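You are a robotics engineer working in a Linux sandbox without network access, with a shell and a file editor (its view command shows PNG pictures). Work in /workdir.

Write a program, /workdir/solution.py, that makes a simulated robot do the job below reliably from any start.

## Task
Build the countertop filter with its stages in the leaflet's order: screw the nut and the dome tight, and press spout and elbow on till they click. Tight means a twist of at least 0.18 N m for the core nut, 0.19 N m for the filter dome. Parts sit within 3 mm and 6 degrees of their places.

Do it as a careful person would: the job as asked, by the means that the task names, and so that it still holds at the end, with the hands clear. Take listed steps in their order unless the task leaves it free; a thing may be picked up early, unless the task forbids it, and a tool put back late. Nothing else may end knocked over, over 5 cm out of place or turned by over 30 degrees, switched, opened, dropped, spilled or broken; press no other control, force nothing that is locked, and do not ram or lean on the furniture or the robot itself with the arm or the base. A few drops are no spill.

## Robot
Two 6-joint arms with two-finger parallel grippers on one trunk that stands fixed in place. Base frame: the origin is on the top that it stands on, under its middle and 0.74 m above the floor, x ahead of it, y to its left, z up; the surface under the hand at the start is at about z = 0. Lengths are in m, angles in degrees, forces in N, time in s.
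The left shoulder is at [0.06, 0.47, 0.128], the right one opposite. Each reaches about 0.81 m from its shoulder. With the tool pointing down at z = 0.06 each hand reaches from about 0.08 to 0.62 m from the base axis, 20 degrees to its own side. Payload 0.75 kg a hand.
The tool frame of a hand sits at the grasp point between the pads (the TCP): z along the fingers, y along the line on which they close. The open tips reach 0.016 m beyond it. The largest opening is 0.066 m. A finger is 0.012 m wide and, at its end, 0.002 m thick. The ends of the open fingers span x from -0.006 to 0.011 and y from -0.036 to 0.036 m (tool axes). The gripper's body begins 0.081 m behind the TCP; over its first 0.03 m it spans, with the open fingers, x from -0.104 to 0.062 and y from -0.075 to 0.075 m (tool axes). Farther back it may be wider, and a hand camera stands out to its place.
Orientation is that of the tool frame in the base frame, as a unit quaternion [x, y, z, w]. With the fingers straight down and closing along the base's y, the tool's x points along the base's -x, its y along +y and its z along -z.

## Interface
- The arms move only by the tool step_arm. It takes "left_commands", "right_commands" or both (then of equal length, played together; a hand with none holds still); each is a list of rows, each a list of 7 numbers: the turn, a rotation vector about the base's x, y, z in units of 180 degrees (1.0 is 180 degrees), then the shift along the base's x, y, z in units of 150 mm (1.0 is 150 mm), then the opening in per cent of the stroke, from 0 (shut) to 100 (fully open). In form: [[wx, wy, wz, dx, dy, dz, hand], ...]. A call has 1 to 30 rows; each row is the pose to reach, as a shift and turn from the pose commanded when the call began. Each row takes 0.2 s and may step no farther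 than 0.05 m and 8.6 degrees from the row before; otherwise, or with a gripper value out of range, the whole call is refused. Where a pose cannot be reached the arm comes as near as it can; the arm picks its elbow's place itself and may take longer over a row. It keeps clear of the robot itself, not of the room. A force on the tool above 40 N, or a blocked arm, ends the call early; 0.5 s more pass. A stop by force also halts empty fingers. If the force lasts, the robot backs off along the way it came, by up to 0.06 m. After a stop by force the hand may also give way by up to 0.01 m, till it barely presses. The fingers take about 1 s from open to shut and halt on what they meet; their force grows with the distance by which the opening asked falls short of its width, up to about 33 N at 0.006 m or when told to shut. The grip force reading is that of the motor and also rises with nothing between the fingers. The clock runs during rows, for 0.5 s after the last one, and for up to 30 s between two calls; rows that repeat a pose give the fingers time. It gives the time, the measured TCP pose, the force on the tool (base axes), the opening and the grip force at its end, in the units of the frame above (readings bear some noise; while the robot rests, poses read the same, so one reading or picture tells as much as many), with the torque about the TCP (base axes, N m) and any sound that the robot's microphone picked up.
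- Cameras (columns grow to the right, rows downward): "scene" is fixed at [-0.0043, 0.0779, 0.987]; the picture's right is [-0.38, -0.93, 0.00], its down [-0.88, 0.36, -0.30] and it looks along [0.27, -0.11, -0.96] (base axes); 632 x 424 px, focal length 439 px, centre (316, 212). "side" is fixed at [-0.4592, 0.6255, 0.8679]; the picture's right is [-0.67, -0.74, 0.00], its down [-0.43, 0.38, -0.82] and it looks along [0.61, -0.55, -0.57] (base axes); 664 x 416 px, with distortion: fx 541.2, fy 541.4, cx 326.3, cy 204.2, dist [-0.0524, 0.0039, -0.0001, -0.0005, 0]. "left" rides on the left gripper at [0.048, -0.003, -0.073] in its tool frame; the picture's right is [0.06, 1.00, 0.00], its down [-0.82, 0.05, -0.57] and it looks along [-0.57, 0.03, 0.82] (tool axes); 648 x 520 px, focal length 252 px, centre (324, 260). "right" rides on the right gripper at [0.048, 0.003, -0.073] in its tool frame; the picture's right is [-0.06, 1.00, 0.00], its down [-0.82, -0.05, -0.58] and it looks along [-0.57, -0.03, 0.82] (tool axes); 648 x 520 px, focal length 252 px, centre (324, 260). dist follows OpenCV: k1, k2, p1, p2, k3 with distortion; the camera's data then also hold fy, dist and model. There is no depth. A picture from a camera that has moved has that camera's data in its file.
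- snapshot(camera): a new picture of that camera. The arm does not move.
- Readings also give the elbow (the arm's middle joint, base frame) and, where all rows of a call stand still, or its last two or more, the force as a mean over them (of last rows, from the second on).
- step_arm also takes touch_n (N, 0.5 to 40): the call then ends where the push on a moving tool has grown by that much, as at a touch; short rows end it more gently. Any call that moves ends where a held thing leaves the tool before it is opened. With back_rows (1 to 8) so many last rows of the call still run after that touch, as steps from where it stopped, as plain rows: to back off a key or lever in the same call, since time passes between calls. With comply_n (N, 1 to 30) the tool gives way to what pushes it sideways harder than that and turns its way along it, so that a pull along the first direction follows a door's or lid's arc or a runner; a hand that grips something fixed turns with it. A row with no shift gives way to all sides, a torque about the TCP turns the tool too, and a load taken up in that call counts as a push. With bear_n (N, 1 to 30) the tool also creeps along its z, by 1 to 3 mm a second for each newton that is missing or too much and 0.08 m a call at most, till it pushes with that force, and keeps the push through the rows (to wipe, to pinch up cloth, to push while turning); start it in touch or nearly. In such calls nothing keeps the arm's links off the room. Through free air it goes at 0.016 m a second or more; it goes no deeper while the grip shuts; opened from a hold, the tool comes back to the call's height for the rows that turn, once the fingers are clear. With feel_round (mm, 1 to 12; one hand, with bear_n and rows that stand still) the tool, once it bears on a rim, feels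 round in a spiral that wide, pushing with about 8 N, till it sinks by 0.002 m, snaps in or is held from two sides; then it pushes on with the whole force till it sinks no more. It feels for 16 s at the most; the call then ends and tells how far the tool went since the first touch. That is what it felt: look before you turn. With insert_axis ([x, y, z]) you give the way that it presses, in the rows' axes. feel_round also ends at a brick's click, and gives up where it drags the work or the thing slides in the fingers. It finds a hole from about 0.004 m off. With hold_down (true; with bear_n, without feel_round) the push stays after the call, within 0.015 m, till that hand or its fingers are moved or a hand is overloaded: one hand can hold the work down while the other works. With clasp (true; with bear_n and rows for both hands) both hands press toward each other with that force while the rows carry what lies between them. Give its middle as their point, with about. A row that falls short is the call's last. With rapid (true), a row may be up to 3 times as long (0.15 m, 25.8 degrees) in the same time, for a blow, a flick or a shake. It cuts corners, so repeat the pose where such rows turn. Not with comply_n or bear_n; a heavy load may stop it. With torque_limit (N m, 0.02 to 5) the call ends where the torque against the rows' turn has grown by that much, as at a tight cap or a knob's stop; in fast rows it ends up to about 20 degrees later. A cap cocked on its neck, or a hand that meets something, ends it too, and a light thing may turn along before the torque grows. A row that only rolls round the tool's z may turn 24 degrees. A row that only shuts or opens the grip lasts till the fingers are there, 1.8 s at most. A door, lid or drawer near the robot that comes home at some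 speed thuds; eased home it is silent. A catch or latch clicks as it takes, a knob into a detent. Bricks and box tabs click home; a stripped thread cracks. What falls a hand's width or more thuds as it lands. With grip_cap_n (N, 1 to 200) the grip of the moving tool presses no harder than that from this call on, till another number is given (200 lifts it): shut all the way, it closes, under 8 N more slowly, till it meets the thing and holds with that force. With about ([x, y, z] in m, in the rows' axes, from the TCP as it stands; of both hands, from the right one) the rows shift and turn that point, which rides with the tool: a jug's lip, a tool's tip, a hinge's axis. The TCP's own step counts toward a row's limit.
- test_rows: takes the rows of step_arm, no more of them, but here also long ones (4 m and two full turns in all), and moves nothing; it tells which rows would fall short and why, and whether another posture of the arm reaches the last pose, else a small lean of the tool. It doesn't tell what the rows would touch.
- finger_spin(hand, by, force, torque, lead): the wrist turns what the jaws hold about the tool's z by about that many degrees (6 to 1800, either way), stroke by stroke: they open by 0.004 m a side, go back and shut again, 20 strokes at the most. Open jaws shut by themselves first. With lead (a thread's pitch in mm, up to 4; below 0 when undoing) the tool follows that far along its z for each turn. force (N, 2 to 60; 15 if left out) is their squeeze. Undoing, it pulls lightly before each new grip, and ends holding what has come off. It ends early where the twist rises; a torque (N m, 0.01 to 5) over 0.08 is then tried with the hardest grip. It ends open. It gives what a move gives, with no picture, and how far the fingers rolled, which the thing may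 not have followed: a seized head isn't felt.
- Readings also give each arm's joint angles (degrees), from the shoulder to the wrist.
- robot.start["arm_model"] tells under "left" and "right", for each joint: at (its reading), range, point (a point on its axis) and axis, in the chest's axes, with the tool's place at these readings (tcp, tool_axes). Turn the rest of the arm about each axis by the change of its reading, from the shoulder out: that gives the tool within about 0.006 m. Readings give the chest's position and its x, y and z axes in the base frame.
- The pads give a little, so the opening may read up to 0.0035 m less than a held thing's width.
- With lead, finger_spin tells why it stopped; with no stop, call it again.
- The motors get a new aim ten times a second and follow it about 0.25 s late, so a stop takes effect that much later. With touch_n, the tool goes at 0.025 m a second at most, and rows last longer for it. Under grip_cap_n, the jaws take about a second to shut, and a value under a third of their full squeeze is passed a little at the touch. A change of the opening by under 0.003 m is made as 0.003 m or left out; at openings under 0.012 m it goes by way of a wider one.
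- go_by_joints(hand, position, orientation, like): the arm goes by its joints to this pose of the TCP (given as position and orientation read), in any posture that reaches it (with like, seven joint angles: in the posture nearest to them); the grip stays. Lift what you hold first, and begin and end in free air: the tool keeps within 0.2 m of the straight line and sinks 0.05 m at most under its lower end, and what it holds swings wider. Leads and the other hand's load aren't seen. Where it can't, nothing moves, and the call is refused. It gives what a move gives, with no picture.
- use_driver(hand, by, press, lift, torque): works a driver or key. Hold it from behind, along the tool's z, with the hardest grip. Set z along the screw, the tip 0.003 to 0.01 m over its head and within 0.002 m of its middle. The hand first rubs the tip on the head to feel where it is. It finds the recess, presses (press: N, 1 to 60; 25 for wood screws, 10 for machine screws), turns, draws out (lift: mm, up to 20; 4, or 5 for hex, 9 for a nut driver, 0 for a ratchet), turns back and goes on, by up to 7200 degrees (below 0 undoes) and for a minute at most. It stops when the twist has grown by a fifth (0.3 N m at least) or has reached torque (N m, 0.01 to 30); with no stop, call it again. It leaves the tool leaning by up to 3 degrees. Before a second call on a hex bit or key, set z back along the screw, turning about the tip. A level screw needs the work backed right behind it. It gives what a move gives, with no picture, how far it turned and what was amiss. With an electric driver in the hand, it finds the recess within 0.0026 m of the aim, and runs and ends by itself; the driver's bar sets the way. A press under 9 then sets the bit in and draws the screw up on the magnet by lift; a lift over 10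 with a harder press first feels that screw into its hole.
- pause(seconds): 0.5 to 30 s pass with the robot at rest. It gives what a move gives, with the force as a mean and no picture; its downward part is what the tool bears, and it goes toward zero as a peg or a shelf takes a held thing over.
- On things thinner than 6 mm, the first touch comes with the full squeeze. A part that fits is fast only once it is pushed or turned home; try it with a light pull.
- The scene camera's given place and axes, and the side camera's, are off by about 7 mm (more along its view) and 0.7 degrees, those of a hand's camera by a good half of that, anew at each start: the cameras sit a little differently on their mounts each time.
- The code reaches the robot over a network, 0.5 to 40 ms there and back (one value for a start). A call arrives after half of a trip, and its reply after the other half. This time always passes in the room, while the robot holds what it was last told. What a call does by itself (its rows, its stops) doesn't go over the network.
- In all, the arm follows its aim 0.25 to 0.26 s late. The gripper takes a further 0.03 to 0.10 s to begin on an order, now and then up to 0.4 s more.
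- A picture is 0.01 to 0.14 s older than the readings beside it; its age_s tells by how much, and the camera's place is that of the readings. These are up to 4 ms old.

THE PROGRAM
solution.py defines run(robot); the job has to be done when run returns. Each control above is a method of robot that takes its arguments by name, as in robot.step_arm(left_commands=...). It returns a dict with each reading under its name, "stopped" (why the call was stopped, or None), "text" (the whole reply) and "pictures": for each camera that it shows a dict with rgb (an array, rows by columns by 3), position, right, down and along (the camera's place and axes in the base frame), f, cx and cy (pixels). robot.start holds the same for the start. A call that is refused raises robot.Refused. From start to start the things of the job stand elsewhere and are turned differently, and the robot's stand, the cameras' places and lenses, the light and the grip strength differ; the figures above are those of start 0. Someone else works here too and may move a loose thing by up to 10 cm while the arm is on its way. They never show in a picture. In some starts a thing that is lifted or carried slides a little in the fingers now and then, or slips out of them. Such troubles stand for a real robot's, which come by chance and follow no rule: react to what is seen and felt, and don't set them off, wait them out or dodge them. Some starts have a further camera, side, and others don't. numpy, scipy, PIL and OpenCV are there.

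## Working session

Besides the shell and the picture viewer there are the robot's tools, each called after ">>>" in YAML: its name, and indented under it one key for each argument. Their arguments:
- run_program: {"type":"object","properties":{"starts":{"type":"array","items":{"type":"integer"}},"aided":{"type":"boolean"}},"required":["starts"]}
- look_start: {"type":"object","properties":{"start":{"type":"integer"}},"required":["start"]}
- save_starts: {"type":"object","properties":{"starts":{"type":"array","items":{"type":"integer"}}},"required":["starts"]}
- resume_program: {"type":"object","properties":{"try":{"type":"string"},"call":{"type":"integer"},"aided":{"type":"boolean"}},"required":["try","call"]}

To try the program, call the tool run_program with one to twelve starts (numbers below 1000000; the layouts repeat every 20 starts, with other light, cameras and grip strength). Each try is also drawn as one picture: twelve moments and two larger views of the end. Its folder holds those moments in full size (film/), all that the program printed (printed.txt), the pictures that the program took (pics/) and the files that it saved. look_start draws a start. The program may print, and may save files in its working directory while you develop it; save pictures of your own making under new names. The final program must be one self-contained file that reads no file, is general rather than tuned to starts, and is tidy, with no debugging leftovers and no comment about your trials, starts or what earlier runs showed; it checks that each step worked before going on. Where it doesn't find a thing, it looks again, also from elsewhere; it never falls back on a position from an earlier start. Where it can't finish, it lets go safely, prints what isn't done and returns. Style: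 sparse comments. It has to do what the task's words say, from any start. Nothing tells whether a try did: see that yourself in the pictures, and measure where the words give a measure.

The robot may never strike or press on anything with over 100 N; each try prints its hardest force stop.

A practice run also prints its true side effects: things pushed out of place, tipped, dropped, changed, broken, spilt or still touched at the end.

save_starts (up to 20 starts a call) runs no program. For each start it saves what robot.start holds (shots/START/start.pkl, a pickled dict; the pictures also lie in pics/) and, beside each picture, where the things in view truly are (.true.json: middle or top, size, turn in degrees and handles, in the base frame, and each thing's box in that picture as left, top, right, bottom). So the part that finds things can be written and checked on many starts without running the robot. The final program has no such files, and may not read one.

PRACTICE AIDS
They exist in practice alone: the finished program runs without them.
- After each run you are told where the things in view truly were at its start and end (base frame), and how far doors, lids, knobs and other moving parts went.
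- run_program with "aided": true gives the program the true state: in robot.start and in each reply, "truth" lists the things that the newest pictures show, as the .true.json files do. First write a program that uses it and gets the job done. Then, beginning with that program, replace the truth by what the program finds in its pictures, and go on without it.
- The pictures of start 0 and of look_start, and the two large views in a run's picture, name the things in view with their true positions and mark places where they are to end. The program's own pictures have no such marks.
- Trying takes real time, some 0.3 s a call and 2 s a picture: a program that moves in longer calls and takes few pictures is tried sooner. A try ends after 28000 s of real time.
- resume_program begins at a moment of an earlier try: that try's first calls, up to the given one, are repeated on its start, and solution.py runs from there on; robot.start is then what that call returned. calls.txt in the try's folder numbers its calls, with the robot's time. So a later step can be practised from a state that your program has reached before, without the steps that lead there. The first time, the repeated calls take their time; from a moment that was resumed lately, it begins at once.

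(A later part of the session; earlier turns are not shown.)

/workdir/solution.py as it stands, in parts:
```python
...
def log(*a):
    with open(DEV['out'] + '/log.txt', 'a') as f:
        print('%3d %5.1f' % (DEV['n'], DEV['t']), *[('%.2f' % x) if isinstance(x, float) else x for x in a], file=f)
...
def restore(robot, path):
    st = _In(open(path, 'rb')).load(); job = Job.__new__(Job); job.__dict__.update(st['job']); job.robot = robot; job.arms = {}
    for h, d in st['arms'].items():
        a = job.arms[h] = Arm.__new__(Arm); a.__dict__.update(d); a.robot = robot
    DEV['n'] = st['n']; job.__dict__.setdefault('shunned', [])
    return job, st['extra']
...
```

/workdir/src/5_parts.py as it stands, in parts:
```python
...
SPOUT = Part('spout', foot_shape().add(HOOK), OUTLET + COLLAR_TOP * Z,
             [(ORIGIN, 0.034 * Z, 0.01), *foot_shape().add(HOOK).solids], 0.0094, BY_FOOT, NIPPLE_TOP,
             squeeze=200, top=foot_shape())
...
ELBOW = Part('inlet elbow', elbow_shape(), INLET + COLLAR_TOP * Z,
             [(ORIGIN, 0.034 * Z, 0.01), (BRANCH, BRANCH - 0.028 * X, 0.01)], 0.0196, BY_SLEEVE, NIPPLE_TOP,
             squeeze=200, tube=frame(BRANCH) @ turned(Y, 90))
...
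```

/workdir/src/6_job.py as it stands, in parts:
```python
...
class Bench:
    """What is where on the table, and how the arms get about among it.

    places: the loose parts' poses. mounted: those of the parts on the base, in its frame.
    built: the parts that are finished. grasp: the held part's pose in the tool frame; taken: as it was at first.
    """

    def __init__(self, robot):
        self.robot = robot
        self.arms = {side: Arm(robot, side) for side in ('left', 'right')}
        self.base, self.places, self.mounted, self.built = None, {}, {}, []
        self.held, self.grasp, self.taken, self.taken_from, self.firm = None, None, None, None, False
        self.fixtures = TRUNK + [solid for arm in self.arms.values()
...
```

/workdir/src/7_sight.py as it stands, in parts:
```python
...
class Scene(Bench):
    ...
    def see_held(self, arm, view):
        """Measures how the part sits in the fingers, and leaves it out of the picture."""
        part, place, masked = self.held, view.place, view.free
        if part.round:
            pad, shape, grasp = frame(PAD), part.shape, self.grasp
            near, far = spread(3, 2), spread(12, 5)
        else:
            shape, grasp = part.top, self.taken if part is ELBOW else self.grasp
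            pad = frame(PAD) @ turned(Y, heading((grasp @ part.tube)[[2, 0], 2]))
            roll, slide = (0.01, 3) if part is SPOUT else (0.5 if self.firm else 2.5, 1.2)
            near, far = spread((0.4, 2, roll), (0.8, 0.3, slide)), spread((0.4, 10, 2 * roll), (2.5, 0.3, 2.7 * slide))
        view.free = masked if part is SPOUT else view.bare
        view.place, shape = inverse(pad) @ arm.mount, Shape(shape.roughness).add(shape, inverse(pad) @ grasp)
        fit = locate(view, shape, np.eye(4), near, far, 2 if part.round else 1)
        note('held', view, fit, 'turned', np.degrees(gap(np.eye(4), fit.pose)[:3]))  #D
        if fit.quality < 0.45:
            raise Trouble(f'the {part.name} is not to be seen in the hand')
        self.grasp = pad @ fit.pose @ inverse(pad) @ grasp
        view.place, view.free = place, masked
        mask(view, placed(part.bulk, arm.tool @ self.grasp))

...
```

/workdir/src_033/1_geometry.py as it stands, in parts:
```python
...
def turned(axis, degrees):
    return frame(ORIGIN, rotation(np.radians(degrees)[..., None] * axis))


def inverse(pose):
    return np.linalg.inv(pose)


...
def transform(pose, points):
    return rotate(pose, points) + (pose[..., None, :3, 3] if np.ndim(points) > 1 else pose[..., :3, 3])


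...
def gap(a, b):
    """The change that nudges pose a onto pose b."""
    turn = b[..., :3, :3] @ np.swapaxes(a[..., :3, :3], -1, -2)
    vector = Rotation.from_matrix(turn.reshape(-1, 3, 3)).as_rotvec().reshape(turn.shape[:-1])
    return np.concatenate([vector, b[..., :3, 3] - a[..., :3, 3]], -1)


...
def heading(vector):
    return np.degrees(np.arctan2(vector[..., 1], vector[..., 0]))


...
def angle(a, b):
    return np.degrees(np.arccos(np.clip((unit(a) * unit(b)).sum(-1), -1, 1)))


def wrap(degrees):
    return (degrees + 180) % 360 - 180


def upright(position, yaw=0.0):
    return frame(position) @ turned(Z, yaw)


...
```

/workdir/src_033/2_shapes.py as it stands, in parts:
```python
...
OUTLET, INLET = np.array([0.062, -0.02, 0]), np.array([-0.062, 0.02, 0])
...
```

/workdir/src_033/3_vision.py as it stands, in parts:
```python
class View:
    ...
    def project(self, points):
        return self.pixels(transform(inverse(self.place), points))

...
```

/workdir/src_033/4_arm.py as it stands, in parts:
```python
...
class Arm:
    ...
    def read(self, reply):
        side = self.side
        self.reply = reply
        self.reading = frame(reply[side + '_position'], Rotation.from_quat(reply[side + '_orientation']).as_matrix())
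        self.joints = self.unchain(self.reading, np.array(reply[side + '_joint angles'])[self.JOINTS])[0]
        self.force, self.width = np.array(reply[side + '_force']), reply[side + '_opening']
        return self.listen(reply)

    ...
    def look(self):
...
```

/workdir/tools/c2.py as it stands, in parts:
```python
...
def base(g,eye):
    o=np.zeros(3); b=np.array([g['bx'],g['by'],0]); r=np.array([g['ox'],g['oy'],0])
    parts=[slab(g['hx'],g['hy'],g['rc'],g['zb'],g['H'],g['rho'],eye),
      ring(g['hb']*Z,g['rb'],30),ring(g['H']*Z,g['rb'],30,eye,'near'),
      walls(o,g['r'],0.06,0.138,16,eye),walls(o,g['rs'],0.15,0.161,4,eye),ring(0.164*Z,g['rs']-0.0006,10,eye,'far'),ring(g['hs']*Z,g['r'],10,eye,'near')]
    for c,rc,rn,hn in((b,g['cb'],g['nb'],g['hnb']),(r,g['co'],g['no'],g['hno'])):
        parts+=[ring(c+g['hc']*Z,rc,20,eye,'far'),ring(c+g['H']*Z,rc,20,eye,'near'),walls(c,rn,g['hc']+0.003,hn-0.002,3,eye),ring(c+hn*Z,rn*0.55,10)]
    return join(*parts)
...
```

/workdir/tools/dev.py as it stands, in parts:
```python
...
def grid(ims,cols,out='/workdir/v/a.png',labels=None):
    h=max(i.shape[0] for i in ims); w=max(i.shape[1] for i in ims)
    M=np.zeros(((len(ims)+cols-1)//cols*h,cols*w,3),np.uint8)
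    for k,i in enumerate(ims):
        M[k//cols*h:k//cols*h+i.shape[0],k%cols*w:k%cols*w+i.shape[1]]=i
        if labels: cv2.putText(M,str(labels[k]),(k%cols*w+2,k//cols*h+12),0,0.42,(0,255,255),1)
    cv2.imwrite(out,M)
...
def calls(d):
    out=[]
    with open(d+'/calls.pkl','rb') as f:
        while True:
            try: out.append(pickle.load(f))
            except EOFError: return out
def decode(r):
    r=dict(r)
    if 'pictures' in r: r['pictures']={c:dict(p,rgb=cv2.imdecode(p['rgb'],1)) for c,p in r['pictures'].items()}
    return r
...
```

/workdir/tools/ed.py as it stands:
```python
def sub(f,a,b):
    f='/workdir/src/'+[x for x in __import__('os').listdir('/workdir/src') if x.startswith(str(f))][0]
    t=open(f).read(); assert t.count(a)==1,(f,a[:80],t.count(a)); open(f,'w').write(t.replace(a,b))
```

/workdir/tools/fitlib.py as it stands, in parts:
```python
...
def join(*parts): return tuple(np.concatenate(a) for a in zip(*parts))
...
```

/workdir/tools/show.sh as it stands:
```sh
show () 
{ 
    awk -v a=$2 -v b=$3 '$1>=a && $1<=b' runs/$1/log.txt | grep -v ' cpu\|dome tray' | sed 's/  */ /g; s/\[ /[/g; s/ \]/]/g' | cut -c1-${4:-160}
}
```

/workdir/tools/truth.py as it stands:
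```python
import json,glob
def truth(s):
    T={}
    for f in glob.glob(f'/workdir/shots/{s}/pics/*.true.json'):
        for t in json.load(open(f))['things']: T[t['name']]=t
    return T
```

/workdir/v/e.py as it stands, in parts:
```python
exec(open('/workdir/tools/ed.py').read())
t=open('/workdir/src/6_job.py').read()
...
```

View /workdir/v/a.png

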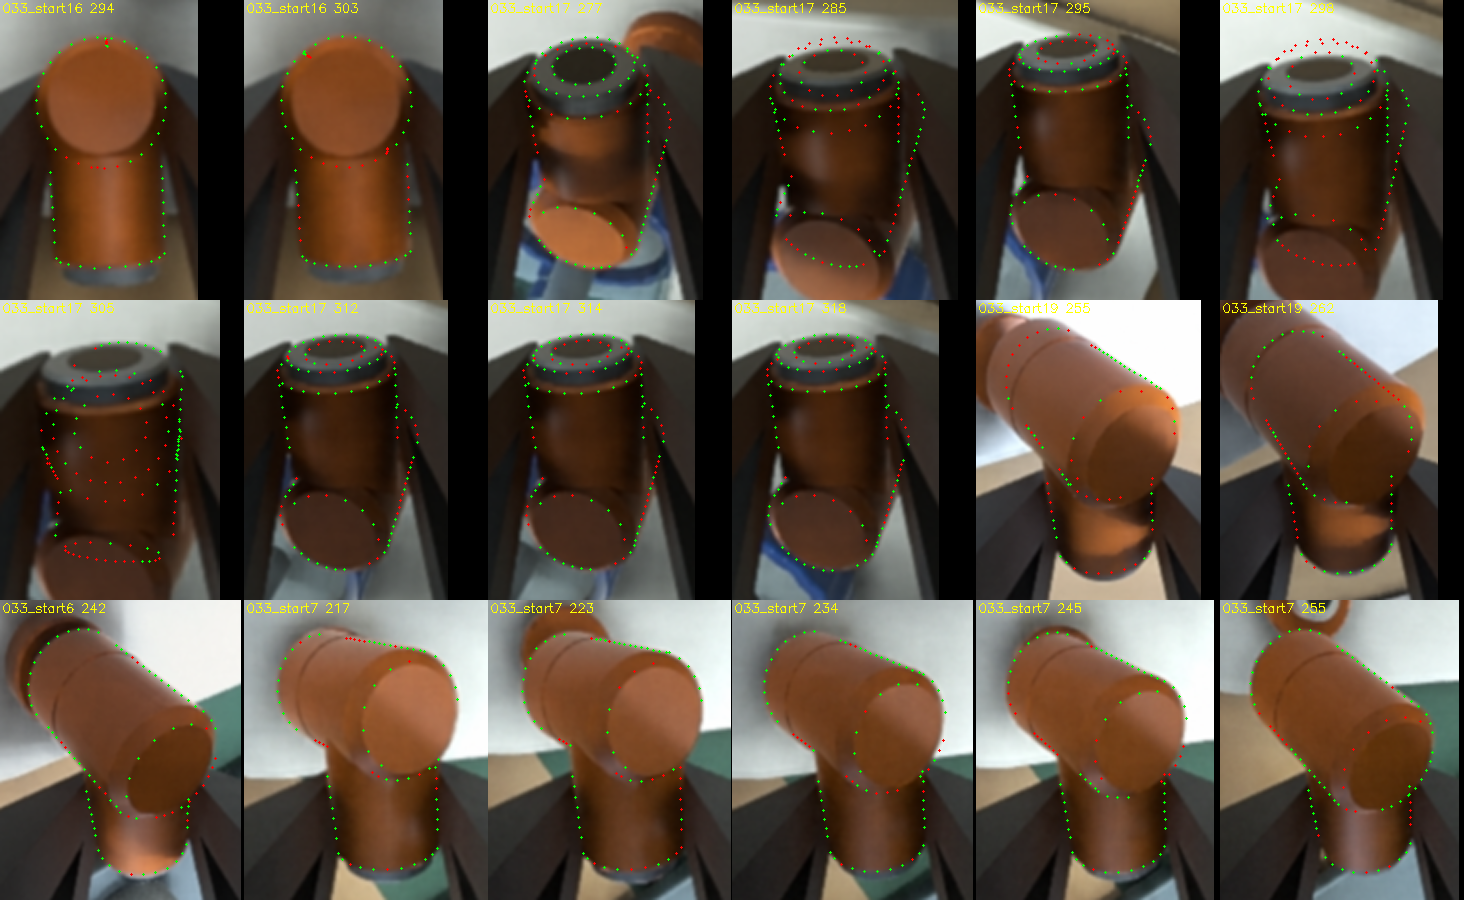

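```bash
cd /workdir; python3 - <<'E'
exec(open('/workdir/tools/ed.py').read())
sub(7,"shape, grasp = part.top, self.taken if part is ELBOW else self.grasp","shape, grasp = part.top, self.taken")
sub(7,'''inverse(pad) @ grasp
        view.place''','''inverse(pad) @ grasp
        if np.abs(gap(np.eye(4), fit.pose) / near).max() > 4:
            self.taken = self.grasp
        view.place''')
sub(6,"taken: as it was at first.","taken: as it was before the\n    fine corrections, which would add up where the picture tells little.")
E
. tools/show.sh; show 033_start7 200 225 140 | grep -v ' base q'; echo; show 033_start17 250 268 140| grep -v ' base q'; echo; show 033_start19 248 262 140| grep -v ' base q'; echo;  show 033_start16 267 283 140| grep -v ' base q'
```

```text
200 319.6 held q 0.71 n 80 c 0.24 [0.07 -1.07 0.05] tilt [-0.74 1.35] yaw 3.4 turned [-1.37 -0.7 3.4]
200 319.6 misplaced [1.15 47.16 0.89]
206 327.0 settle 5 [0.32 -1.94 -6.46] [0.25 0.11 0.44]
207 327.0 held q 0.85 n 74 c 0.29 [0.93 0.58 -2.45] tilt [-2.25 10.43] yaw -2.5 turned [-10.44 -2.52 -2.77]
207 327.0 misplaced [3.87 57.9 10.86]
210 331.0 settle 3 [0.73 -0.12 -1.07] [0.22 -0.1 0.22]
211 331.0 held q 0.84 n 74 c 0.35 [0.09 0.17 0.22] tilt [0.3 0.45] yaw -0.4 turned [-0.45 0.3 -0.38]
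211 331.0 misplaced [1.64 49.26 0.54]
211 331.0 ===== inlet elbow above
211 331.0 lower 17.69 push 0.7 [1.36 -0.74] [0.13 -0.53 -0.3] [7.4 11.3 -1.7] 17.20
212 333.2 lower 12.46 push 1.8 [1.84 -0.3] [-0.06 -0.4 -0.08] [9.3 15.7 2.] 17.20
213 334.5 lower 11.17 push 4.4 [2.7 -2.28] [-0.88 0.18 -0.29] [5.2 9.9 11.6] 17.30
214 335.6 lower 10.96 push 6.9 [2.71 -2.4] [-0.83 0.1 -0.39] [-1.6 1.3 9.4] 17.30
217 338.1 held q 0.84 n 76 c 0.34 [-0.38 -0.14 -0.41] tilt [2.67 -1.96] yaw 1.0 turned [1.98 2.65 0.93]
217 338.1 misplaced [0.63 44.41 3.07]
218 339.9 settle 1 [0.22 0.08 1.07] [-0.04 -0.2 -0.3]
218 339.9 lower 13.90 push -0.7 [0.22 0.08] [-0.04 -0.2 -0.3] [10. 17.2 -0.7] 17.30
219 341.2 lower 12.40 push 3.6 [0.15 0.02] [-0.5 0.15 -0.03] [7.9 15.5 1.7] 17.30
220 342.3 lower 12.21 push 6.8 [0.24 0.03] [-0.36 0.23 0.26] [-7.1 -9.4 2.8] 17.30
223 344.8 held q 0.73 n 75 c 0.31 [-0.22 0.01 0.89] tilt [0.45 -0.22] yaw 0.1 turned [0.22 0.45 0.07]
223 344.8 misplaced [4.07 50.22 0.83]

250 375.3 held q 0.81 n 123 c 0.30 [0.15 -0.05 -0.16] tilt [0.27 -0.66] yaw -0.1 turned [0.66 0.27 -0.13]
250 375.3 misplaced [2.17 50.58 0.7]
253 378.9 settle 3 [0.72 0.3 -0.5] [0.09 0.07 -0.25]
254 378.9 held q 0.80 n 123 c 0.29 [-0.29 0.06 0.34] tilt [-0.41 0.8] yaw 0.1 turned [-0.8 -0.41 0.08]
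254 378.9 misplaced [2.05 49.51 0.94]
259 384.5 settle 5 [-0.19 0. -0.37] [-0.28 -0.19 -0.04]
260 384.5 held q 0.80 n 123 c 0.28 [0.17 -0. -0.21] tilt [0.18 -0.11] yaw -0.1 turned [0.11 0.18 -0.09]
260 384.5 misplaced [0.23 49.86 0.25]
260 384.5 ===== inlet elbow above
260 384.5 lower 18.41 push 0.2 [-0.23 0.26] [-0.24 -0.08 0.07] [-0.5 -1.2 -4.5] 17.30
261 386.6 lower 11.94 push 1.0 [0.66 -0.91] [-0.17 0.05 -0.28] [-2.5 -1.9 2.2] 17.30
262 387.9 lower 10.65 push 4.4 [-1.08 -1.09] [-0.43 0.37 0.07] [4.3 1.1 9.] 17.30
263 389.1 lower 10.46 push 6.8 [-1.4 -1.08] [-0.47 0.3 0.54] [-3.4 -3.1 8.8] 17.30
266 391.5 held q 0.75 n 120 c 0.32 [-0.54 -0.24 0.71] tilt [-4.14 -1.14] yaw -0.6 turned [1.16 -4.14 -0.53]
266 391.5 misplaced [2.9 45.27 4.18]

248 364.3 held q 0.60 n 78 c 0.21 [-0.17 0.18 1.19] tilt [0.57 0.22] yaw -0.4 turned [-0.23 0.57 -0.44]
248 364.3 misplaced [0.49 49.75 0.34]
248 364.3 ===== inlet elbow above
248 364.3 lower 18.23 push -0.0 [-0.12 0.09] [-0.02 -0.34 -1.12] [9.9 8.2 -1.7] 17.10
249 368.3 lower 15.79 push 3.3 [-0.35 -1.89] [-0.15 0.49 -0.42] [6.9 5.8 0.2] 17.10
250 369.4 lower 12.23 push 4.9 [2.61 0.38] [0.36 -0.18 -0.24] [0.2 0.5 -0.3] 17.10
251 370.7 lower 8.17 push 7.3 [1.55 -1.43] [-0.15 -0.36 0.16] [0.7 0.4 11.] 17.30
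252 372.1 lower 5.81 push 9.3 [-0.09 -3.79] [-0.79 0.13 0.63] [3.6 4. 11.1] 17.30
255 374.7 (wide search, near had 0.58)
255 374.7 held q 0.69 n 85 c 0.35 [1.19 2.68 -4.09] tilt [14.7 -0.29] yaw -10.2 turned [-0.99 14.86 -9.81]
255 374.7 misplaced [3.29 47.24 8.09]
259 380.4 settle 4 [0.6 0.05 1.67] [0.15 0.04 0.36]
259 380.4 lower 8.15 push -1.1 [0.6 0.05] [0.15 0.04 0.36] [-8.9 -7.5 0.1] 17.30
260 381.8 lower 1.72 push 0.9 [0.35 -0.86] [0.09 0.04 0.05] [-0.6 0.6 5.1] 17.30
261 382.7 lower 0.52 push 0.3 [0.19 -0.71] [-0.02 0. 0.17] [-1.5 0.1 5.8] 17.30
262 382.7 held q 0.71 n 85 c 0.29 [0.19 -0.03 0.18] tilt [4.01 -0.92] yaw -0.3 turned [0.91 4.01 -0.37]
262 382.7 misplaced [0.42 32.88 3.48]

267 457.6 held q 0.79 n 63 c 0.37 [0.06 -0. -0.01] tilt [0.3 0.1] yaw 0.1 turned [-0.1 0.3 0.12]
267 457.6 misplaced [0.48 48.79 0.6]
267 457.6 ===== inlet elbow above
267 457.6 lower 17.29 push 0.0 [-0.03 -0.19] [-0.58 -0.14 0.26] [-7.6 -5. -0.2] 18.20
268 461.1 lower 13.34 push 3.1 [-1.59 -1.15] [-0.31 0.26 -0.12] [2. -1.2 8.4] 18.20
269 462.4 lower 13.14 push 9.0 [-1.67 -1.31] [-0.68 0.4 -0.17] [-1.4 -4.3 15.1] 18.20
272 465.1 held q 0.79 n 63 c 0.42 [-0.18 0.08 0.08] tilt [-0.94 0.46] yaw -0.1 turned [-0.46 -0.94 -0.12]
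272 465.1 misplaced [2.71 49.48 0.82]
276 470.9 settle 4 [-0.46 -0.32 -1.1] [-0.15 0.02 0.04]
276 470.9 lower 18.24 push 0.8 [-0.46 -0.32] [-0.15 0.02 0.04] [0.6 1.1 -2.2] 18.20
277 472.2 lower 13.18 push 2.3 [-1.93 -0.72] [-0.37 0.17 -0.01] [1.7 0.1 7.6] 18.20
278 473.6 lower 12.94 push 6.0 [-1.78 -0.72] [-0.88 0.47 0.58] [-0.9 -5.5 14.1] 18.20
281 476.1 held q 0.81 n 64 c 0.36 [0.15 -0.27 -0.08] tilt [0.77 -1.93] yaw 0.1 turned [1.94 0.76 0.08]
281 476.1 misplaced [0.83 47.46 1.55]
```

```bash
cd /workdir; . tools/show.sh; show 033_start10 190 275 150 | grep -v ' base q\|stage\|lower\|core \|plate'; echo; show 033_start16 120 137 150
```

```text
190 271.0 TRUE filter base [0.366, -0.062, 0.082] yaw 30.00 tilt 0 [0.0, 0.164]
190 271.0 TRUE spout [0.446, -0.075, 0.101] yaw 32.00 tilt 5 [0.027, 0.176]
191 271.0 seated q 0.62 n 117 c 0.19 [436.68 -41.61 24.31] tilt [0.42 0.48] yaw 29.2 off [1.7 -2.27 -5.47] [-0.48 0.42 -0.33]
192 273.8 travel right [390.66 -112.6 297.66] margin 4.0 [21.12 95.23] 12
194 277.0 spot spout q 0.84 n 166 c 0.19 [436.1 -38.58 31.] tilt [1.32 -4.85] yaw 36.3 hook 0.63 rel 7.0
194 277.0 travel right [402.78 -117.62 304.07] margin 73.7 [98.69 104.09] 3
196 279.3 spot spout q 0.82 n 170 c 0.19 [435.54 -38.42 31.26] tilt [2.02 -4.9] yaw 17.6 hook 0.67 rel -11.7
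196 279.3 travel right [382.38 -122.62 296.29] margin 71.3 [101.85 96.28] 3
198 281.6 spot spout q 0.80 n 171 c 0.23 [435.1 -38.45 30.87] tilt [3.25 -3.94] yaw 29.3 hook 0.61 rel -0.1
198 281.6 travel right [448. -137.19 296.38] margin 61.9 [100.46 86.9] 8
200 285.0 spot spout q 0.81 n 168 c 0.20 [434.96 -38.81 31.29] tilt [2.94 -4.5] yaw 43.0 hook 0.52 rel 13.8
200 285.0 TROUBLE the right arm finds no place to look from
202 287.9 travel right [200. -460.1 288.] margin 24.9 [84.42 49.9] 18
204 292.3 base [371.83 -53.06 0.49] 30.34 [0.74, 0.74, 0.74]
204 292.3 inlet elbow [272. -370.] 0.17
204 292.3 travel right [359.45 -121.52 301.17] margin 26.3 [51.26 101.7] 17
206 303.8 seated q 0.76 n 119 c 0.18 [436.57 -39.43 30.97] tilt [0.6 -1.96] yaw 29.4 off [1.09 0.18 1.52] [1.96 0.6 -0.]
206 303.8 travel right [390.74 -110.54 304.32] margin 75.5 [100.86 101.57] 3
208 306.0 spot spout q 0.85 n 166 c 0.19 [435.52 -38.61 31.04] tilt [1.77 -4.78] yaw 35.2 hook 0.67 rel 5.9
208 306.0 travel right [402.45 -117.68 304.07] margin 76.2 [101.17 104.11] 3
210 308.4 spot spout q 0.83 n 170 c 0.18 [435.2 -38.85 31.12] tilt [2.64 -3.92] yaw 32.2 hook 0.70 rel 2.9
210 308.4 askew 4.40
210 308.4 ===== spout loose
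210 308.4 come to spout left [51.34 2.31]
210 308.4 travel right [200. -460.1 288.] margin 24.9 [103.31 49.9] 17
212 314.5 mount q 0.96 n 84 c 1.00 [0.14 -2.13 81.79] tilt [0.2 -32.73] yaw -85.3 [-2.92 -0.02 4.35]
212 314.5 travel left [330.22 15.71 252.22] margin 46.3 [75.57 71.3] 21
214 320.2 calibrated left [-0.05 0.06 0.02 0.46 -0.64 0.45] [0.06 0.04 0.08] [2.75 12.08 0.] 30.33 misfit [0.09]
214 320.2 travel left [350.55 8.62 236.39] margin 17.8 [68.77 42.83] 11
216 324.0 calibrated left [-0.06 -0. 0.03 0.57 -0.44 -0.03] [0.28 -0.44 0.07] [4.83 11.48 0.] 29.89 misfit [0.91 0.77]
216 324.0 travel left [327.44 -5.48 236.47] margin 17.9 [44.42 42.88] 20
218 329.7 calibrated left [-0.07 -0.07 0.17 0.63 -0.64 -0.37] [-0.02 -0.59 0.2] [5.15 12.54 0.] 29.49 misfit [0.68 1.46 1.79]
218 329.7 travel left [274.81 -24.81 187.16] margin 11.7 [47.22 57.96] 9
220 333.1 calibrated left [-0.06 -0.13 0.07 0.46 -0.44 0.07] [-0.01 -0.7 1.27] [4.36 11.48 0.] 29.95 misfit [1.04 1.43 1.76 1.9]
220 333.1 travel left [393.18 45.57 187.11] margin 16.7 [58. 57.94] 12
222 337.2 calibrated left [-0.06 -0.13 0.08 0.43 -0.35 0.39] [0.03 -0.78 1.17] [4.45 10.76 0.] 30.32 misfit [1.1 1.04 2.33 2.11 2.03]
222 337.2 travel left [328.41 20.62 150.19] margin 16.1 [58.8 51.25] 8
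224 340.7 calibrated left [-0.06 -0.18 0.14 0.45 -0.37 0.21] [0.09 -0.74 1.39] [4.66 10.76 0.] 30.13 misfit [1.07 1.18 2.23 1.97 2.36 1.59]
224 340.7 travel left [330.19 17.02 187.09] margin 22.9 [49.86 49.69] 3
226 342.9 calibrated left [-0.06 -0.22 0.19 0.46 -0.41 0.22] [0.11 -0.75 1.56] [4.67 10.84 0.] 30.15 misfit [0.96 1.31 2.15 2.05 2.35 1.56 1.38]
226 342.9 travel left [435.62 -2.14 115.64] margin 4.0 [50.46 16.55] 10
228 347.0 seated q 0.83 n 121 c 0.70 [434.76 -39. 32.11] tilt [2.38 -2.99] yaw 34.8 off [-0.46 -0.19 2.04] [3.08 2.26 4.38]
229 348.6 settle 1 [-1.01 0.02 -3.31] [-0.02 0.16 0.27]
231 351.9 settle 0 [-0.69 0.19 -0.53] [0.08 0.12 0.]
232 353.1 gripped 8.20 27.50
233 354.2 settle 1 [0.5 0.45 0.72] [0.3 -0.15 -0.28]
238 360.3 >> step_arm ['heard: snap']
242 364.9 TRUE filter base [0.366, -0.062, 0.082] yaw 30.00 tilt 0 [0.0, 0.164]
242 364.9 TRUE spout [0.443, -0.071, 0.102] yaw 30.00 tilt 0 [0.03, 0.174]
243 364.9 seated q 0.86 n 121 c 0.68 [435.08 -39.12 30.23] tilt [-0.16 1.07] yaw 30.3 off [-0.28 -0.55 0.15] [-1.07 -0.16 -0.08]
243 364.9 travel left [410.66 44.45 304.77] margin 6.5 [23.74 119.05] 11
245 368.8 spot spout q 0.81 n 160 c 0.31 [436.11 -39.57 30.4] tilt [-0.8 1.36] yaw 32.2 hook 0.59 rel 2.0
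245 368.8 travel left [378.31 26.16 304.72] margin 82.7 [121.13 107.73] 6
247 371.8 spot spout q 0.79 n 164 c 0.27 [436.11 -39.1 30.19] tilt [-1.09 1.04] yaw 32.2 hook 0.52 rel 2.1
247 371.8 travel left [433.17 62.1 296.23] margin 81.4 [107.18 111.01] 8
249 375.1 spot spout q 0.83 n 167 c 0.36 [435.85 -40.07 30.51] tilt [-0.22 1.96] yaw 28.4 hook 0.69 rel -2.0
249 375.1 travel left [368.96 36.44 296.87] margin 79.8 [109.33 104.84] 8
251 378.5 spot spout q 0.80 n 164 c 0.31 [435.91 -39.01 30.62] tilt [-1.02 0.72] yaw 33.0 hook 0.59 rel 2.8
251 378.5 TROUBLE the left arm finds no place to look from
253 381.2 travel left [200. 459.9 288.] margin 49.0 [105.7 74.] 20
255 386.1 base [371.96 -53.01 0.03] 30.39 [0.75, 0.75, 0.75]
255 386.1 inlet elbow [272. -385.] 0.16
255 386.1 travel right [409.54 -120.03 302.94] margin 26.0 [51.04 104.93] 17
257 397.8 spot spout q 0.82 n 170 c 0.19 [435.54 -39.43 31.13] tilt [-0.33 -1.77] yaw 31.3 hook 0.61 rel 2.1
257 397.8 travel right [402.74 -117.84 304.07] margin 77.3 [102.32 104.09] 2
259 399.9 spot spout q 0.77 n 168 c 0.20 [434.83 -39.67 30.85] tilt [0.46 -0.08] yaw 16.6 hook 0.61 rel -12.8
259 399.9 travel right [382.39 -122.66 296.3] margin 71.2 [104.15 96.25] 3
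261 402.4 spot spout q 0.82 n 171 c 0.25 [435.42 -39.43 30.97] tilt [-0.65 -1.25] yaw 36.5 hook 0.61 rel 7.1
261 402.4 travel right [448.13 -137.47 296.3] margin 61.8 [97.67 86.77] 8
263 405.8 spot spout q 0.87 n 167 c 0.20 [435.39 -40.04 30.97] tilt [0.34 -0.31] yaw 28.7 hook 0.78 rel -0.5
263 405.8 askew 0.79
263 405.8 ===== inlet elbow
263 405.8 travel right [219.71 -420.85 207.36] margin 4.7 [86.86 29.7] 15
265 411.2 spot inlet elbow q 0.95 n 85 c 0.24 [270.49 -381.38 3.57] tilt [-0.08 0.06] yaw -94.2
265 411.2 plan inlet elbow [5] 0.00 2.62
265 411.2 travel right [271.16 -372.2 54.71] margin 4.0 [30.48 23.16] 13
267 419.4 (wide search, near had 0.68)
267 419.4 inlet elbow q 0.79 n 63 c 0.51 [270.59 -381.53 4.15] tilt [-1.01 0.18] yaw -91.6 moved [0.1 -0.15 0.58]
270 423.3 settle 3 [0.4 0.57 1.58] [0.2 -0.05 0.12]

120 185.1 ===== spout
120 185.1 travel right [344.76 -386.55 271.72] margin 8.0 [32.98 111.76] 14
122 188.7 spot inlet elbow q 0.65 n 37 c 0.58 [261.27 -372.38 3.83] tilt [0.05 0.01] yaw 77.3
122 188.7 spot pressure plate q 0.95 n 38 c 0.69 [225.91 -248.86 13.26] tilt [0. -0.01] yaw -0.0
122 188.7 travel right [356.91 -375.37 290.48] margin 90.4 [115.38 132.76] 5
124 191.1 travel right [314.28 -425.04 272.14] margin 23.7 [128.06 48.69] 9
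126 194.5 spot spout q 0.88 n 163 c 0.81 [379.07 -375.35 3.74] tilt [-2.44 -0.01] yaw -90.0 hook 0.78 rel 173.4
126 194.5 travel right [314.84 -304.75 264.38] margin 22.9 [47.9 121.41] 17
128 199.5 spot spout q 0.78 n 167 c 0.75 [378.77 -375.73 3.73] tilt [-2.26 0.34] yaw -90.9 hook 0.80 rel 172.4
128 199.5 plan spout [7] 0.00 5.18
128 199.5 travel right [401.99 -391.02 99.96] margin 4.0 [115.45 21.47] 40
131 213.6 spout q 0.85 n 160 c 0.79 [377.35 -374.91 3.11] tilt [-1.84 -0.28] yaw -90.4 moved [-1.42 0.81 -0.62]
132 215.1 settle 1 [0.87 0.49 2.11] [0.26 -0.48 0.13]
133 216.7 lower 7.75 push 3.9 [-3.15 1.22] [-0.04 0.08 0.01] [8.9 -0.4 0.] 31.00
134 218.0 lower -0.54 push -0.8 [0.04 -0.03] [-0.19 0.15 -0.09] [1.5 -1. 3.3] 31.00
134 218.0 settle 0 [0.04 -0.03 0.54] [-0.19 0.15 -0.09]
135 219.1 gripped 17.90 32.80
135 219.1 TROUBLE the fingers did not close on the spout
```

```bash
cd /workdir; . tools/show.sh; for s in 7 19 17; do echo == $s; tail -75 runs/033_start$s/log.txt | grep 'TRUE inlet\|askew\|come to\|seated\|heard\|gripped\|TRUE filter' | sed 's/  */ /g; s/\[ /[/g' | cut -c1-170 | tail -14; done
```

```text
== 7
275 418.4 TRUE filter base [0.224, -0.047, 0.082] yaw -117.00 tilt 0 [0.0, 0.164]
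275 418.4 TRUE inlet elbow [0.274, 0.009, 0.049] yaw -117.00 tilt 5 [0.03, 0.068]
283 428.2 TRUE filter base [0.224, -0.047, 0.082] yaw -117.00 tilt 0 [0.0, 0.164]
283 428.2 TRUE inlet elbow [0.275, 0.007, 0.048] yaw -121.00 tilt 5 [0.03, 0.067]
284 428.2 seated q 0.90 n 89 c 0.31 [288.02 11.49 31.29] tilt [3.9 0.88] yaw -120.2 off [-0.15 0.03 2.18] [-0.96 3.89 -2.29]
285 430.6 askew 2.22
285 430.6 come to inlet elbow right [1.38 0.82]
287 437.3 seated q 0.95 n 75 c 0.46 [286.34 11.55 29.4 ] tilt [3.3 1.08] yaw -117.8 off [-2.26 0.11 0.11] [-1.08 3.3 0.04]
296 448.9 >> step_arm ['heard: snap']
299 452.3 TRUE filter base [0.224, -0.047, 0.082] yaw -117.00 tilt 0 [0.0, 0.164]
299 452.3 TRUE inlet elbow [0.274, 0.007, 0.047] yaw -121.00 tilt 0 [0.03, 0.064]
300 452.3 seated q 0.79 n 75 c 0.49 [286.38 11.98 28.17] tilt [1.6 -0.71] yaw -115.3 off [-2.19 0.5 -1.1 ] [0.75 1.59 2.82]
300 452.3 askew 2.82
== 19
291 422.1 come to inlet elbow left [3.2 1.84]
309 464.1 seated q 0.77 n 124 c 0.48 [373.22 -64.4 28.15] tilt [4.25 -6.39] yaw -155.5 off [-0.96 2.42 1.35] [6.41 4.27 -0.16]
316 474.9 gripped 17.30 30.90
328 488.1 TRUE filter base [0.307, -0.068, 0.082] yaw -155.00 tilt 0 [0.0, 0.164]
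328 488.1 TRUE inlet elbow [0.381, -0.057, 0.048] yaw -157.00 tilt 5 [0.03, 0.067]
329 488.1 seated q 0.88 n 117 c 0.42 [374.56 -66.98 28.44] tilt [2.04 -0.92] yaw -159.0 off [-0.13 -0.02 1.81] [0.87 2.07 -3.32]
329 488.1 askew 3.30
329 488.1 come to inlet elbow right [1.01 1.28]
333 504.7 seated q 0.76 n 118 c 0.32 [373.97 -64.37 31.31] tilt [4.31 -1.51] yaw -154.0 off [-0.66 0.13 1.62] [1.48 4.32 -0.62]
343 516.8 >> step_arm ['heard: snap']
346 520.3 TRUE filter base [0.307, -0.068, 0.082] yaw -155.00 tilt 0 [0.0, 0.164]
346 520.3 TRUE inlet elbow [0.38, -0.057, 0.047] yaw -159.00 tilt 0 [0.03, 0.064]
347 520.3 seated q 0.74 n 117 c 0.37 [373.63 -63.74 28.25] tilt [1.07 -0.05] yaw -155.1 off [-1.18 0.37 -1.38] [0.04 1.07 -1.61]
347 520.3 askew 1.60
== 17
325 474.5 come to inlet elbow right [2.12 27.39]
327 477.5 seated q 0.88 n 123 c 0.55 [396.67 -73.18 30.56] tilt [-0.5 0.37] yaw -175.3 off [-0.93 0.77 0.23] [-0.45 -0.43 19.61]
337 490.9 gripped 17.30 25.30
347 500.8 TRUE filter base [0.338, -0.041, 0.082] yaw 165.00 tilt 0 [0.0, 0.164]
347 500.8 TRUE inlet elbow [0.402, -0.078, 0.048] yaw 164.00 tilt 0 [0.031, 0.065]
348 500.8 seated q 0.92 n 122 c 0.48 [396.38 -73.09 29.87] tilt [-0.8 0.9] yaw 165.2 off [-1.08 0.86 -0.12] [-0.9 -0.8 -0.26]
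348 500.8 askew 0.26
348 500.8 come to inlet elbow right [1. 24.25]
350 505.2 seated q 0.88 n 114 c 0.48 [396.49 -73.11 31.64] tilt [0.31 0.29] yaw 165.4 off [-0.25 0.53 1.08] [-0.29 0.31 -0.06]
359 517.4 >> step_arm ['heard: snap']
362 520.8 TRUE filter base [0.338, -0.041, 0.082] yaw 165.00 tilt 0 [0.0, 0.164]
362 520.8 TRUE inlet elbow [0.402, -0.078, 0.047] yaw 164.00 tilt 0 [0.03, 0.064]
363 520.8 seated q 0.90 n 116 c 0.47 [396.18 -72.92 29.41] tilt [0.19 0.42] yaw 164.8 off [-0.84 0.91 -0.73] [-0.42 0.18 -0.51]
363 520.8 askew 0.51
```

```bash
cd /workdir; cat > tools/k4.py <<'E'
# dataset of views of plugs on the base
exec(open('/workdir/tools/dev.py').read())
import re
data=[]
for d in sorted(glob.glob('runs/033_*')):
    L=calls(d); lines=[l.split() for l in open(d+'/log.txt') if l[:3].strip().isdigit()]
    cks=sorted(glob.glob(d+'/ck_*.pkl')); ckn=[int(c.split('ck_')[1][:3]) for c in cks]
    n_sp=min(n for n,c in zip(ckn,cks) if c.endswith('_spout.pkl')); n_el=min(n for n,c in zip(ckn,cks) if c.endswith('_inlet_elbow.pkl'))
    group=0
    for k,l in enumerate(lines):
        i=int(l[0])
        if l[2] in('gripped',) or 'snap' in ' '.join(l): group+=1
        if i>n_sp and (l[2]=='seated' or l[2:4]==['spot','spout']) and lines[k-1][2] in('base','(wide'):
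            b=lines[k-1] if lines[k-1][2]=='base' else lines[k-2]
            nums=re.findall(r'-?\d+\.?\d*',' '.join(b).split(' c ')[1]); base=upright(np.array(nums[1:4],float)/1000,float(nums[6]))
            nums=re.findall(r'-?\d+\.?\d*',' '.join(l).split(' c ')[1]); est=wrap(float(nums[6])-heading(base[:,0]))
            side=L[i][1]['camera']; name='inlet elbow' if i>n_el else 'spout'
            ck=next((c for n,c in zip(ckn,cks) if n>=i),cks[-1])
            job,_=restore(None,ck)
            if not job.arms[side].calibrated: continue
            j=i-1
            while side+'_opening' not in L[j][2]: j-=1
            T=L[i][2]['truth']; T=T['things'] if isinstance(T,dict) else T
            T={t['name']:t for t in T if t['name'] in(name,'filter base')}
            if len(T)<2: continue
            rj={k:v for k,v in L[j][2].items() if k not in('pictures','truth')}
            true=wrap(T[name]['yaw']-T['filter base']['yaw'])
            cam=np.array(L[i][2]['pictures'][side]['position']); to=transform(inverse(base),cam)-(INLET if i>n_el else OUTLET)-(0.053 if i>n_el else 0.15)*Z
            data.append(dict(d=d,i=i,ck=ck,side=side,name=name,kind=l[2],group=group,base=base,rj=rj,snap={k:v for k,v in L[i][2].items() if k!='truth'},true=true,tilt=T[name]['tilt'],est=est,az=heading(to),el=90-angle(to,Z),dist=np.linalg.norm(to)))
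pickle.dump(data,open('/workdir/v/plugs.pkl','wb'))
for name,kind in(('spout','spot'),('inlet elbow','seated')):
    print(name); last=None
    for r in data:
        if r['name']==name and r['kind']==kind:
            if (r['d'],r['group'])!=last: print('\n',r['d'][9:],'true %.0f/t%d:'%(r['true'],r['tilt']),end=' ')
            last=(r['d'],r['group']); print('%+.1f(az%.0f,el%.0f)'%(wrap(r['est']-r['true']),r['az'],r['el']),end=' ')
    print()
E
python3 tools/k4.py
```

```text
spout

 start1 true -3/t5: -0.8(az19,el60) -5.8(az57,el61) -3.5(az-11,el47) 
 start1 true 3/t0: -0.7(az18,el62) -1.3(az57,el61) 
 start10 true 2/t5: +5.0(az-152,el49) -13.7(az-143,el49) -2.1(az-152,el45) +11.8(az-114,el45) +3.9(az-152,el50) +0.9(az-143,el49) 
 start10 true 0/t0: +2.0(az79,el53) +2.1(az106,el52) -1.9(az63,el47) +2.8(az106,el47) +2.0(az-137,el50) -12.8(az-143,el50) +7.1(az-152,el45) -0.5(az-115,el45) 
 start12 true -1/t5: +7.7(az-97,el49) +1.2(az-59,el51) +0.4(az-125,el43) 
 start12 true 0/t0: +7.5(az-97,el50) +1.1(az-59,el51) +3.0(az-124,el44) -4.0(az-29,el47) +0.4(az-79,el65) 
 start13 true 1/t5: +1.0(az-150,el54) -0.3(az-155,el55) 
 start13 true 1/t0: -0.3(az65,el50) +1.0(az103,el52) 
 start16 true 6/t5: -0.8(az103,el51) -1.2(az115,el51) 
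 start16 true 0/t0: -1.5(az6,el52) -0.1(az48,el53) 
 start17 true 8/t5: -10.6(az58,el50) +0.6(az98,el51) +0.3(az43,el46) 
 start17 true -1/t0: -80.3(az59,el52) -0.2(az98,el51) -0.3(az43,el46) 
 start19 true 3/t5: -1.0(az13,el60) -10.8(az54,el62) -2.7(az-17,el47) 
 start19 true 2/t0: -1.4(az12,el62) -1.0(az54,el62) 
 start2 true 0/t5: -0.2(az-98,el62) +0.1(az-59,el59) 
 start2 true 0/t0: -1.3(az-98,el63) -0.1(az-57,el59) 
 start3 true 3/t5: -1.0(az-93,el50) +0.8(az-58,el49) 
 start3 true 0/t0: +1.9(az-94,el50) -12.6(az-56,el49) -12.0(az-108,el45) +0.5(az-30,el44) +8.3(az-75,el65) +0.0(az-75,el45) 
 start6 true 2/t5: +0.8(az-39,el63) +0.7(az2,el62) 
 start6 true 1/t0: +0.8(az-42,el63) -0.7(az2,el62) 
 start7 true 4/t5: -0.2(az-13,el56) -0.1(az22,el59) 
 start7 true 0/t0: -107.7(az-13,el57) -0.5(az21,el59) +2.3(az-38,el42) 
 start8 true -4/t5: -1.2(az-144,el49) -0.5(az-105,el50) -0.8(az-144,el54) +0.4(az-75,el44) 
 start8 true -2/t0: +0.2(az-144,el50) +0.0(az-105,el49) +0.3(az-144,el54) -0.3(az-75,el45) -0.3(az-125,el65) 
inlet elbow

 start1 true 1/t5: -0.9(az175,el49) +0.4(az128,el48) 
 start1 true 1/t0: +3.9(az125,el49) 
 start10 true 1/t0: -1.0(az-164,el70) 
 start13 true 0/t0: +2.1(az90,el69) -0.2(az-179,el57) 
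 start13 true 0/t0: +0.3(az178,el58) 
 start16 true 2/t0: -2.3(az-155,el79) 
 start17 true 19/t0: +0.5(az160,el63) +0.6(az-177,el42) 
 start17 true -1/t0: +0.7(az161,el39) +1.0(az158,el54) 
 start17 true -1/t0: +0.5(az156,el50) 
 start19 true -12/t0: +1.3(az22,el51) +2.8(az42,el43) 
 start19 true 1/t5: +3.8(az54,el43) -1.0(az-157,el36) 
 start19 true -2/t5: -1.3(az-158,el29) +1.5(az123,el47) 
 start19 true -4/t0: +2.4(az128,el53) 
 start2 true -41/t0: +1.5(az36,el68) +2.3(az75,el39) 
 start2 true 3/t0: +2.3(az116,el43) +2.0(az127,el57) 
 start2 true 2/t0: +1.3(az121,el57) 
 start6 true 0/t0: +1.8(az49,el50) 
 start7 true -4/t5: +1.8(az28,el48) +4.1(az89,el43) 
 start7 true -4/t0: +6.8(az89,el44) 
 start8 true 0/t0: +2.3(az149,el36) -1.0(az-147,el42) 
 start8 true 1/t0: -0.8(az-152,el40) 
```

```bash
cd /workdir; cat > tools/k5.py <<'E'
exec(open('/workdir/tools/dev.py').read())
data=pickle.load(open('/workdir/v/plugs.pkl','rb'))
def load(r):
    job,_=restore(None,r['ck']); a=job.arms[r['side']]; a.read(r['rj'])
    class R:
        def snapshot(s,camera): return decode(r['snap'])
    a.robot=R(); v=a.look(); job.base=r['base']; return job,a,v
if __name__=='__main__':
    ims=[];lab=[]
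    for r in data:
        if r['kind']=='spot' and abs(wrap(r['est']-r['true']))>4.5:
            job,a,v=load(r); P=r['base']@SPOUT.seat@turned(Z,r['true'])
            px=v.project(transform(P,np.array([0,-0.025,0.1]))); box=(int(max(px[0]-70,0)),int(max(px[1]-70,0)),int(px[0]+70),int(px[1]+70))
            im=cv2.imread('%s/fits/%03d_spot_spout.jpg'%(r['d'],r['i']))[2*box[1]:2*box[3],2*box[0]:2*box[2]]
            ims.append(cv2.resize(im,None,fx=1.3,fy=1.3,interpolation=cv2.INTER_CUBIC)); lab.append('%s %d %+.0f'%(r['d'][9:],r['i'],wrap(r['est']-r['true'])))
    grid(ims[:15],5,labels=lab)
E
python3 tools/k5.py
```

```text
(no output)
```

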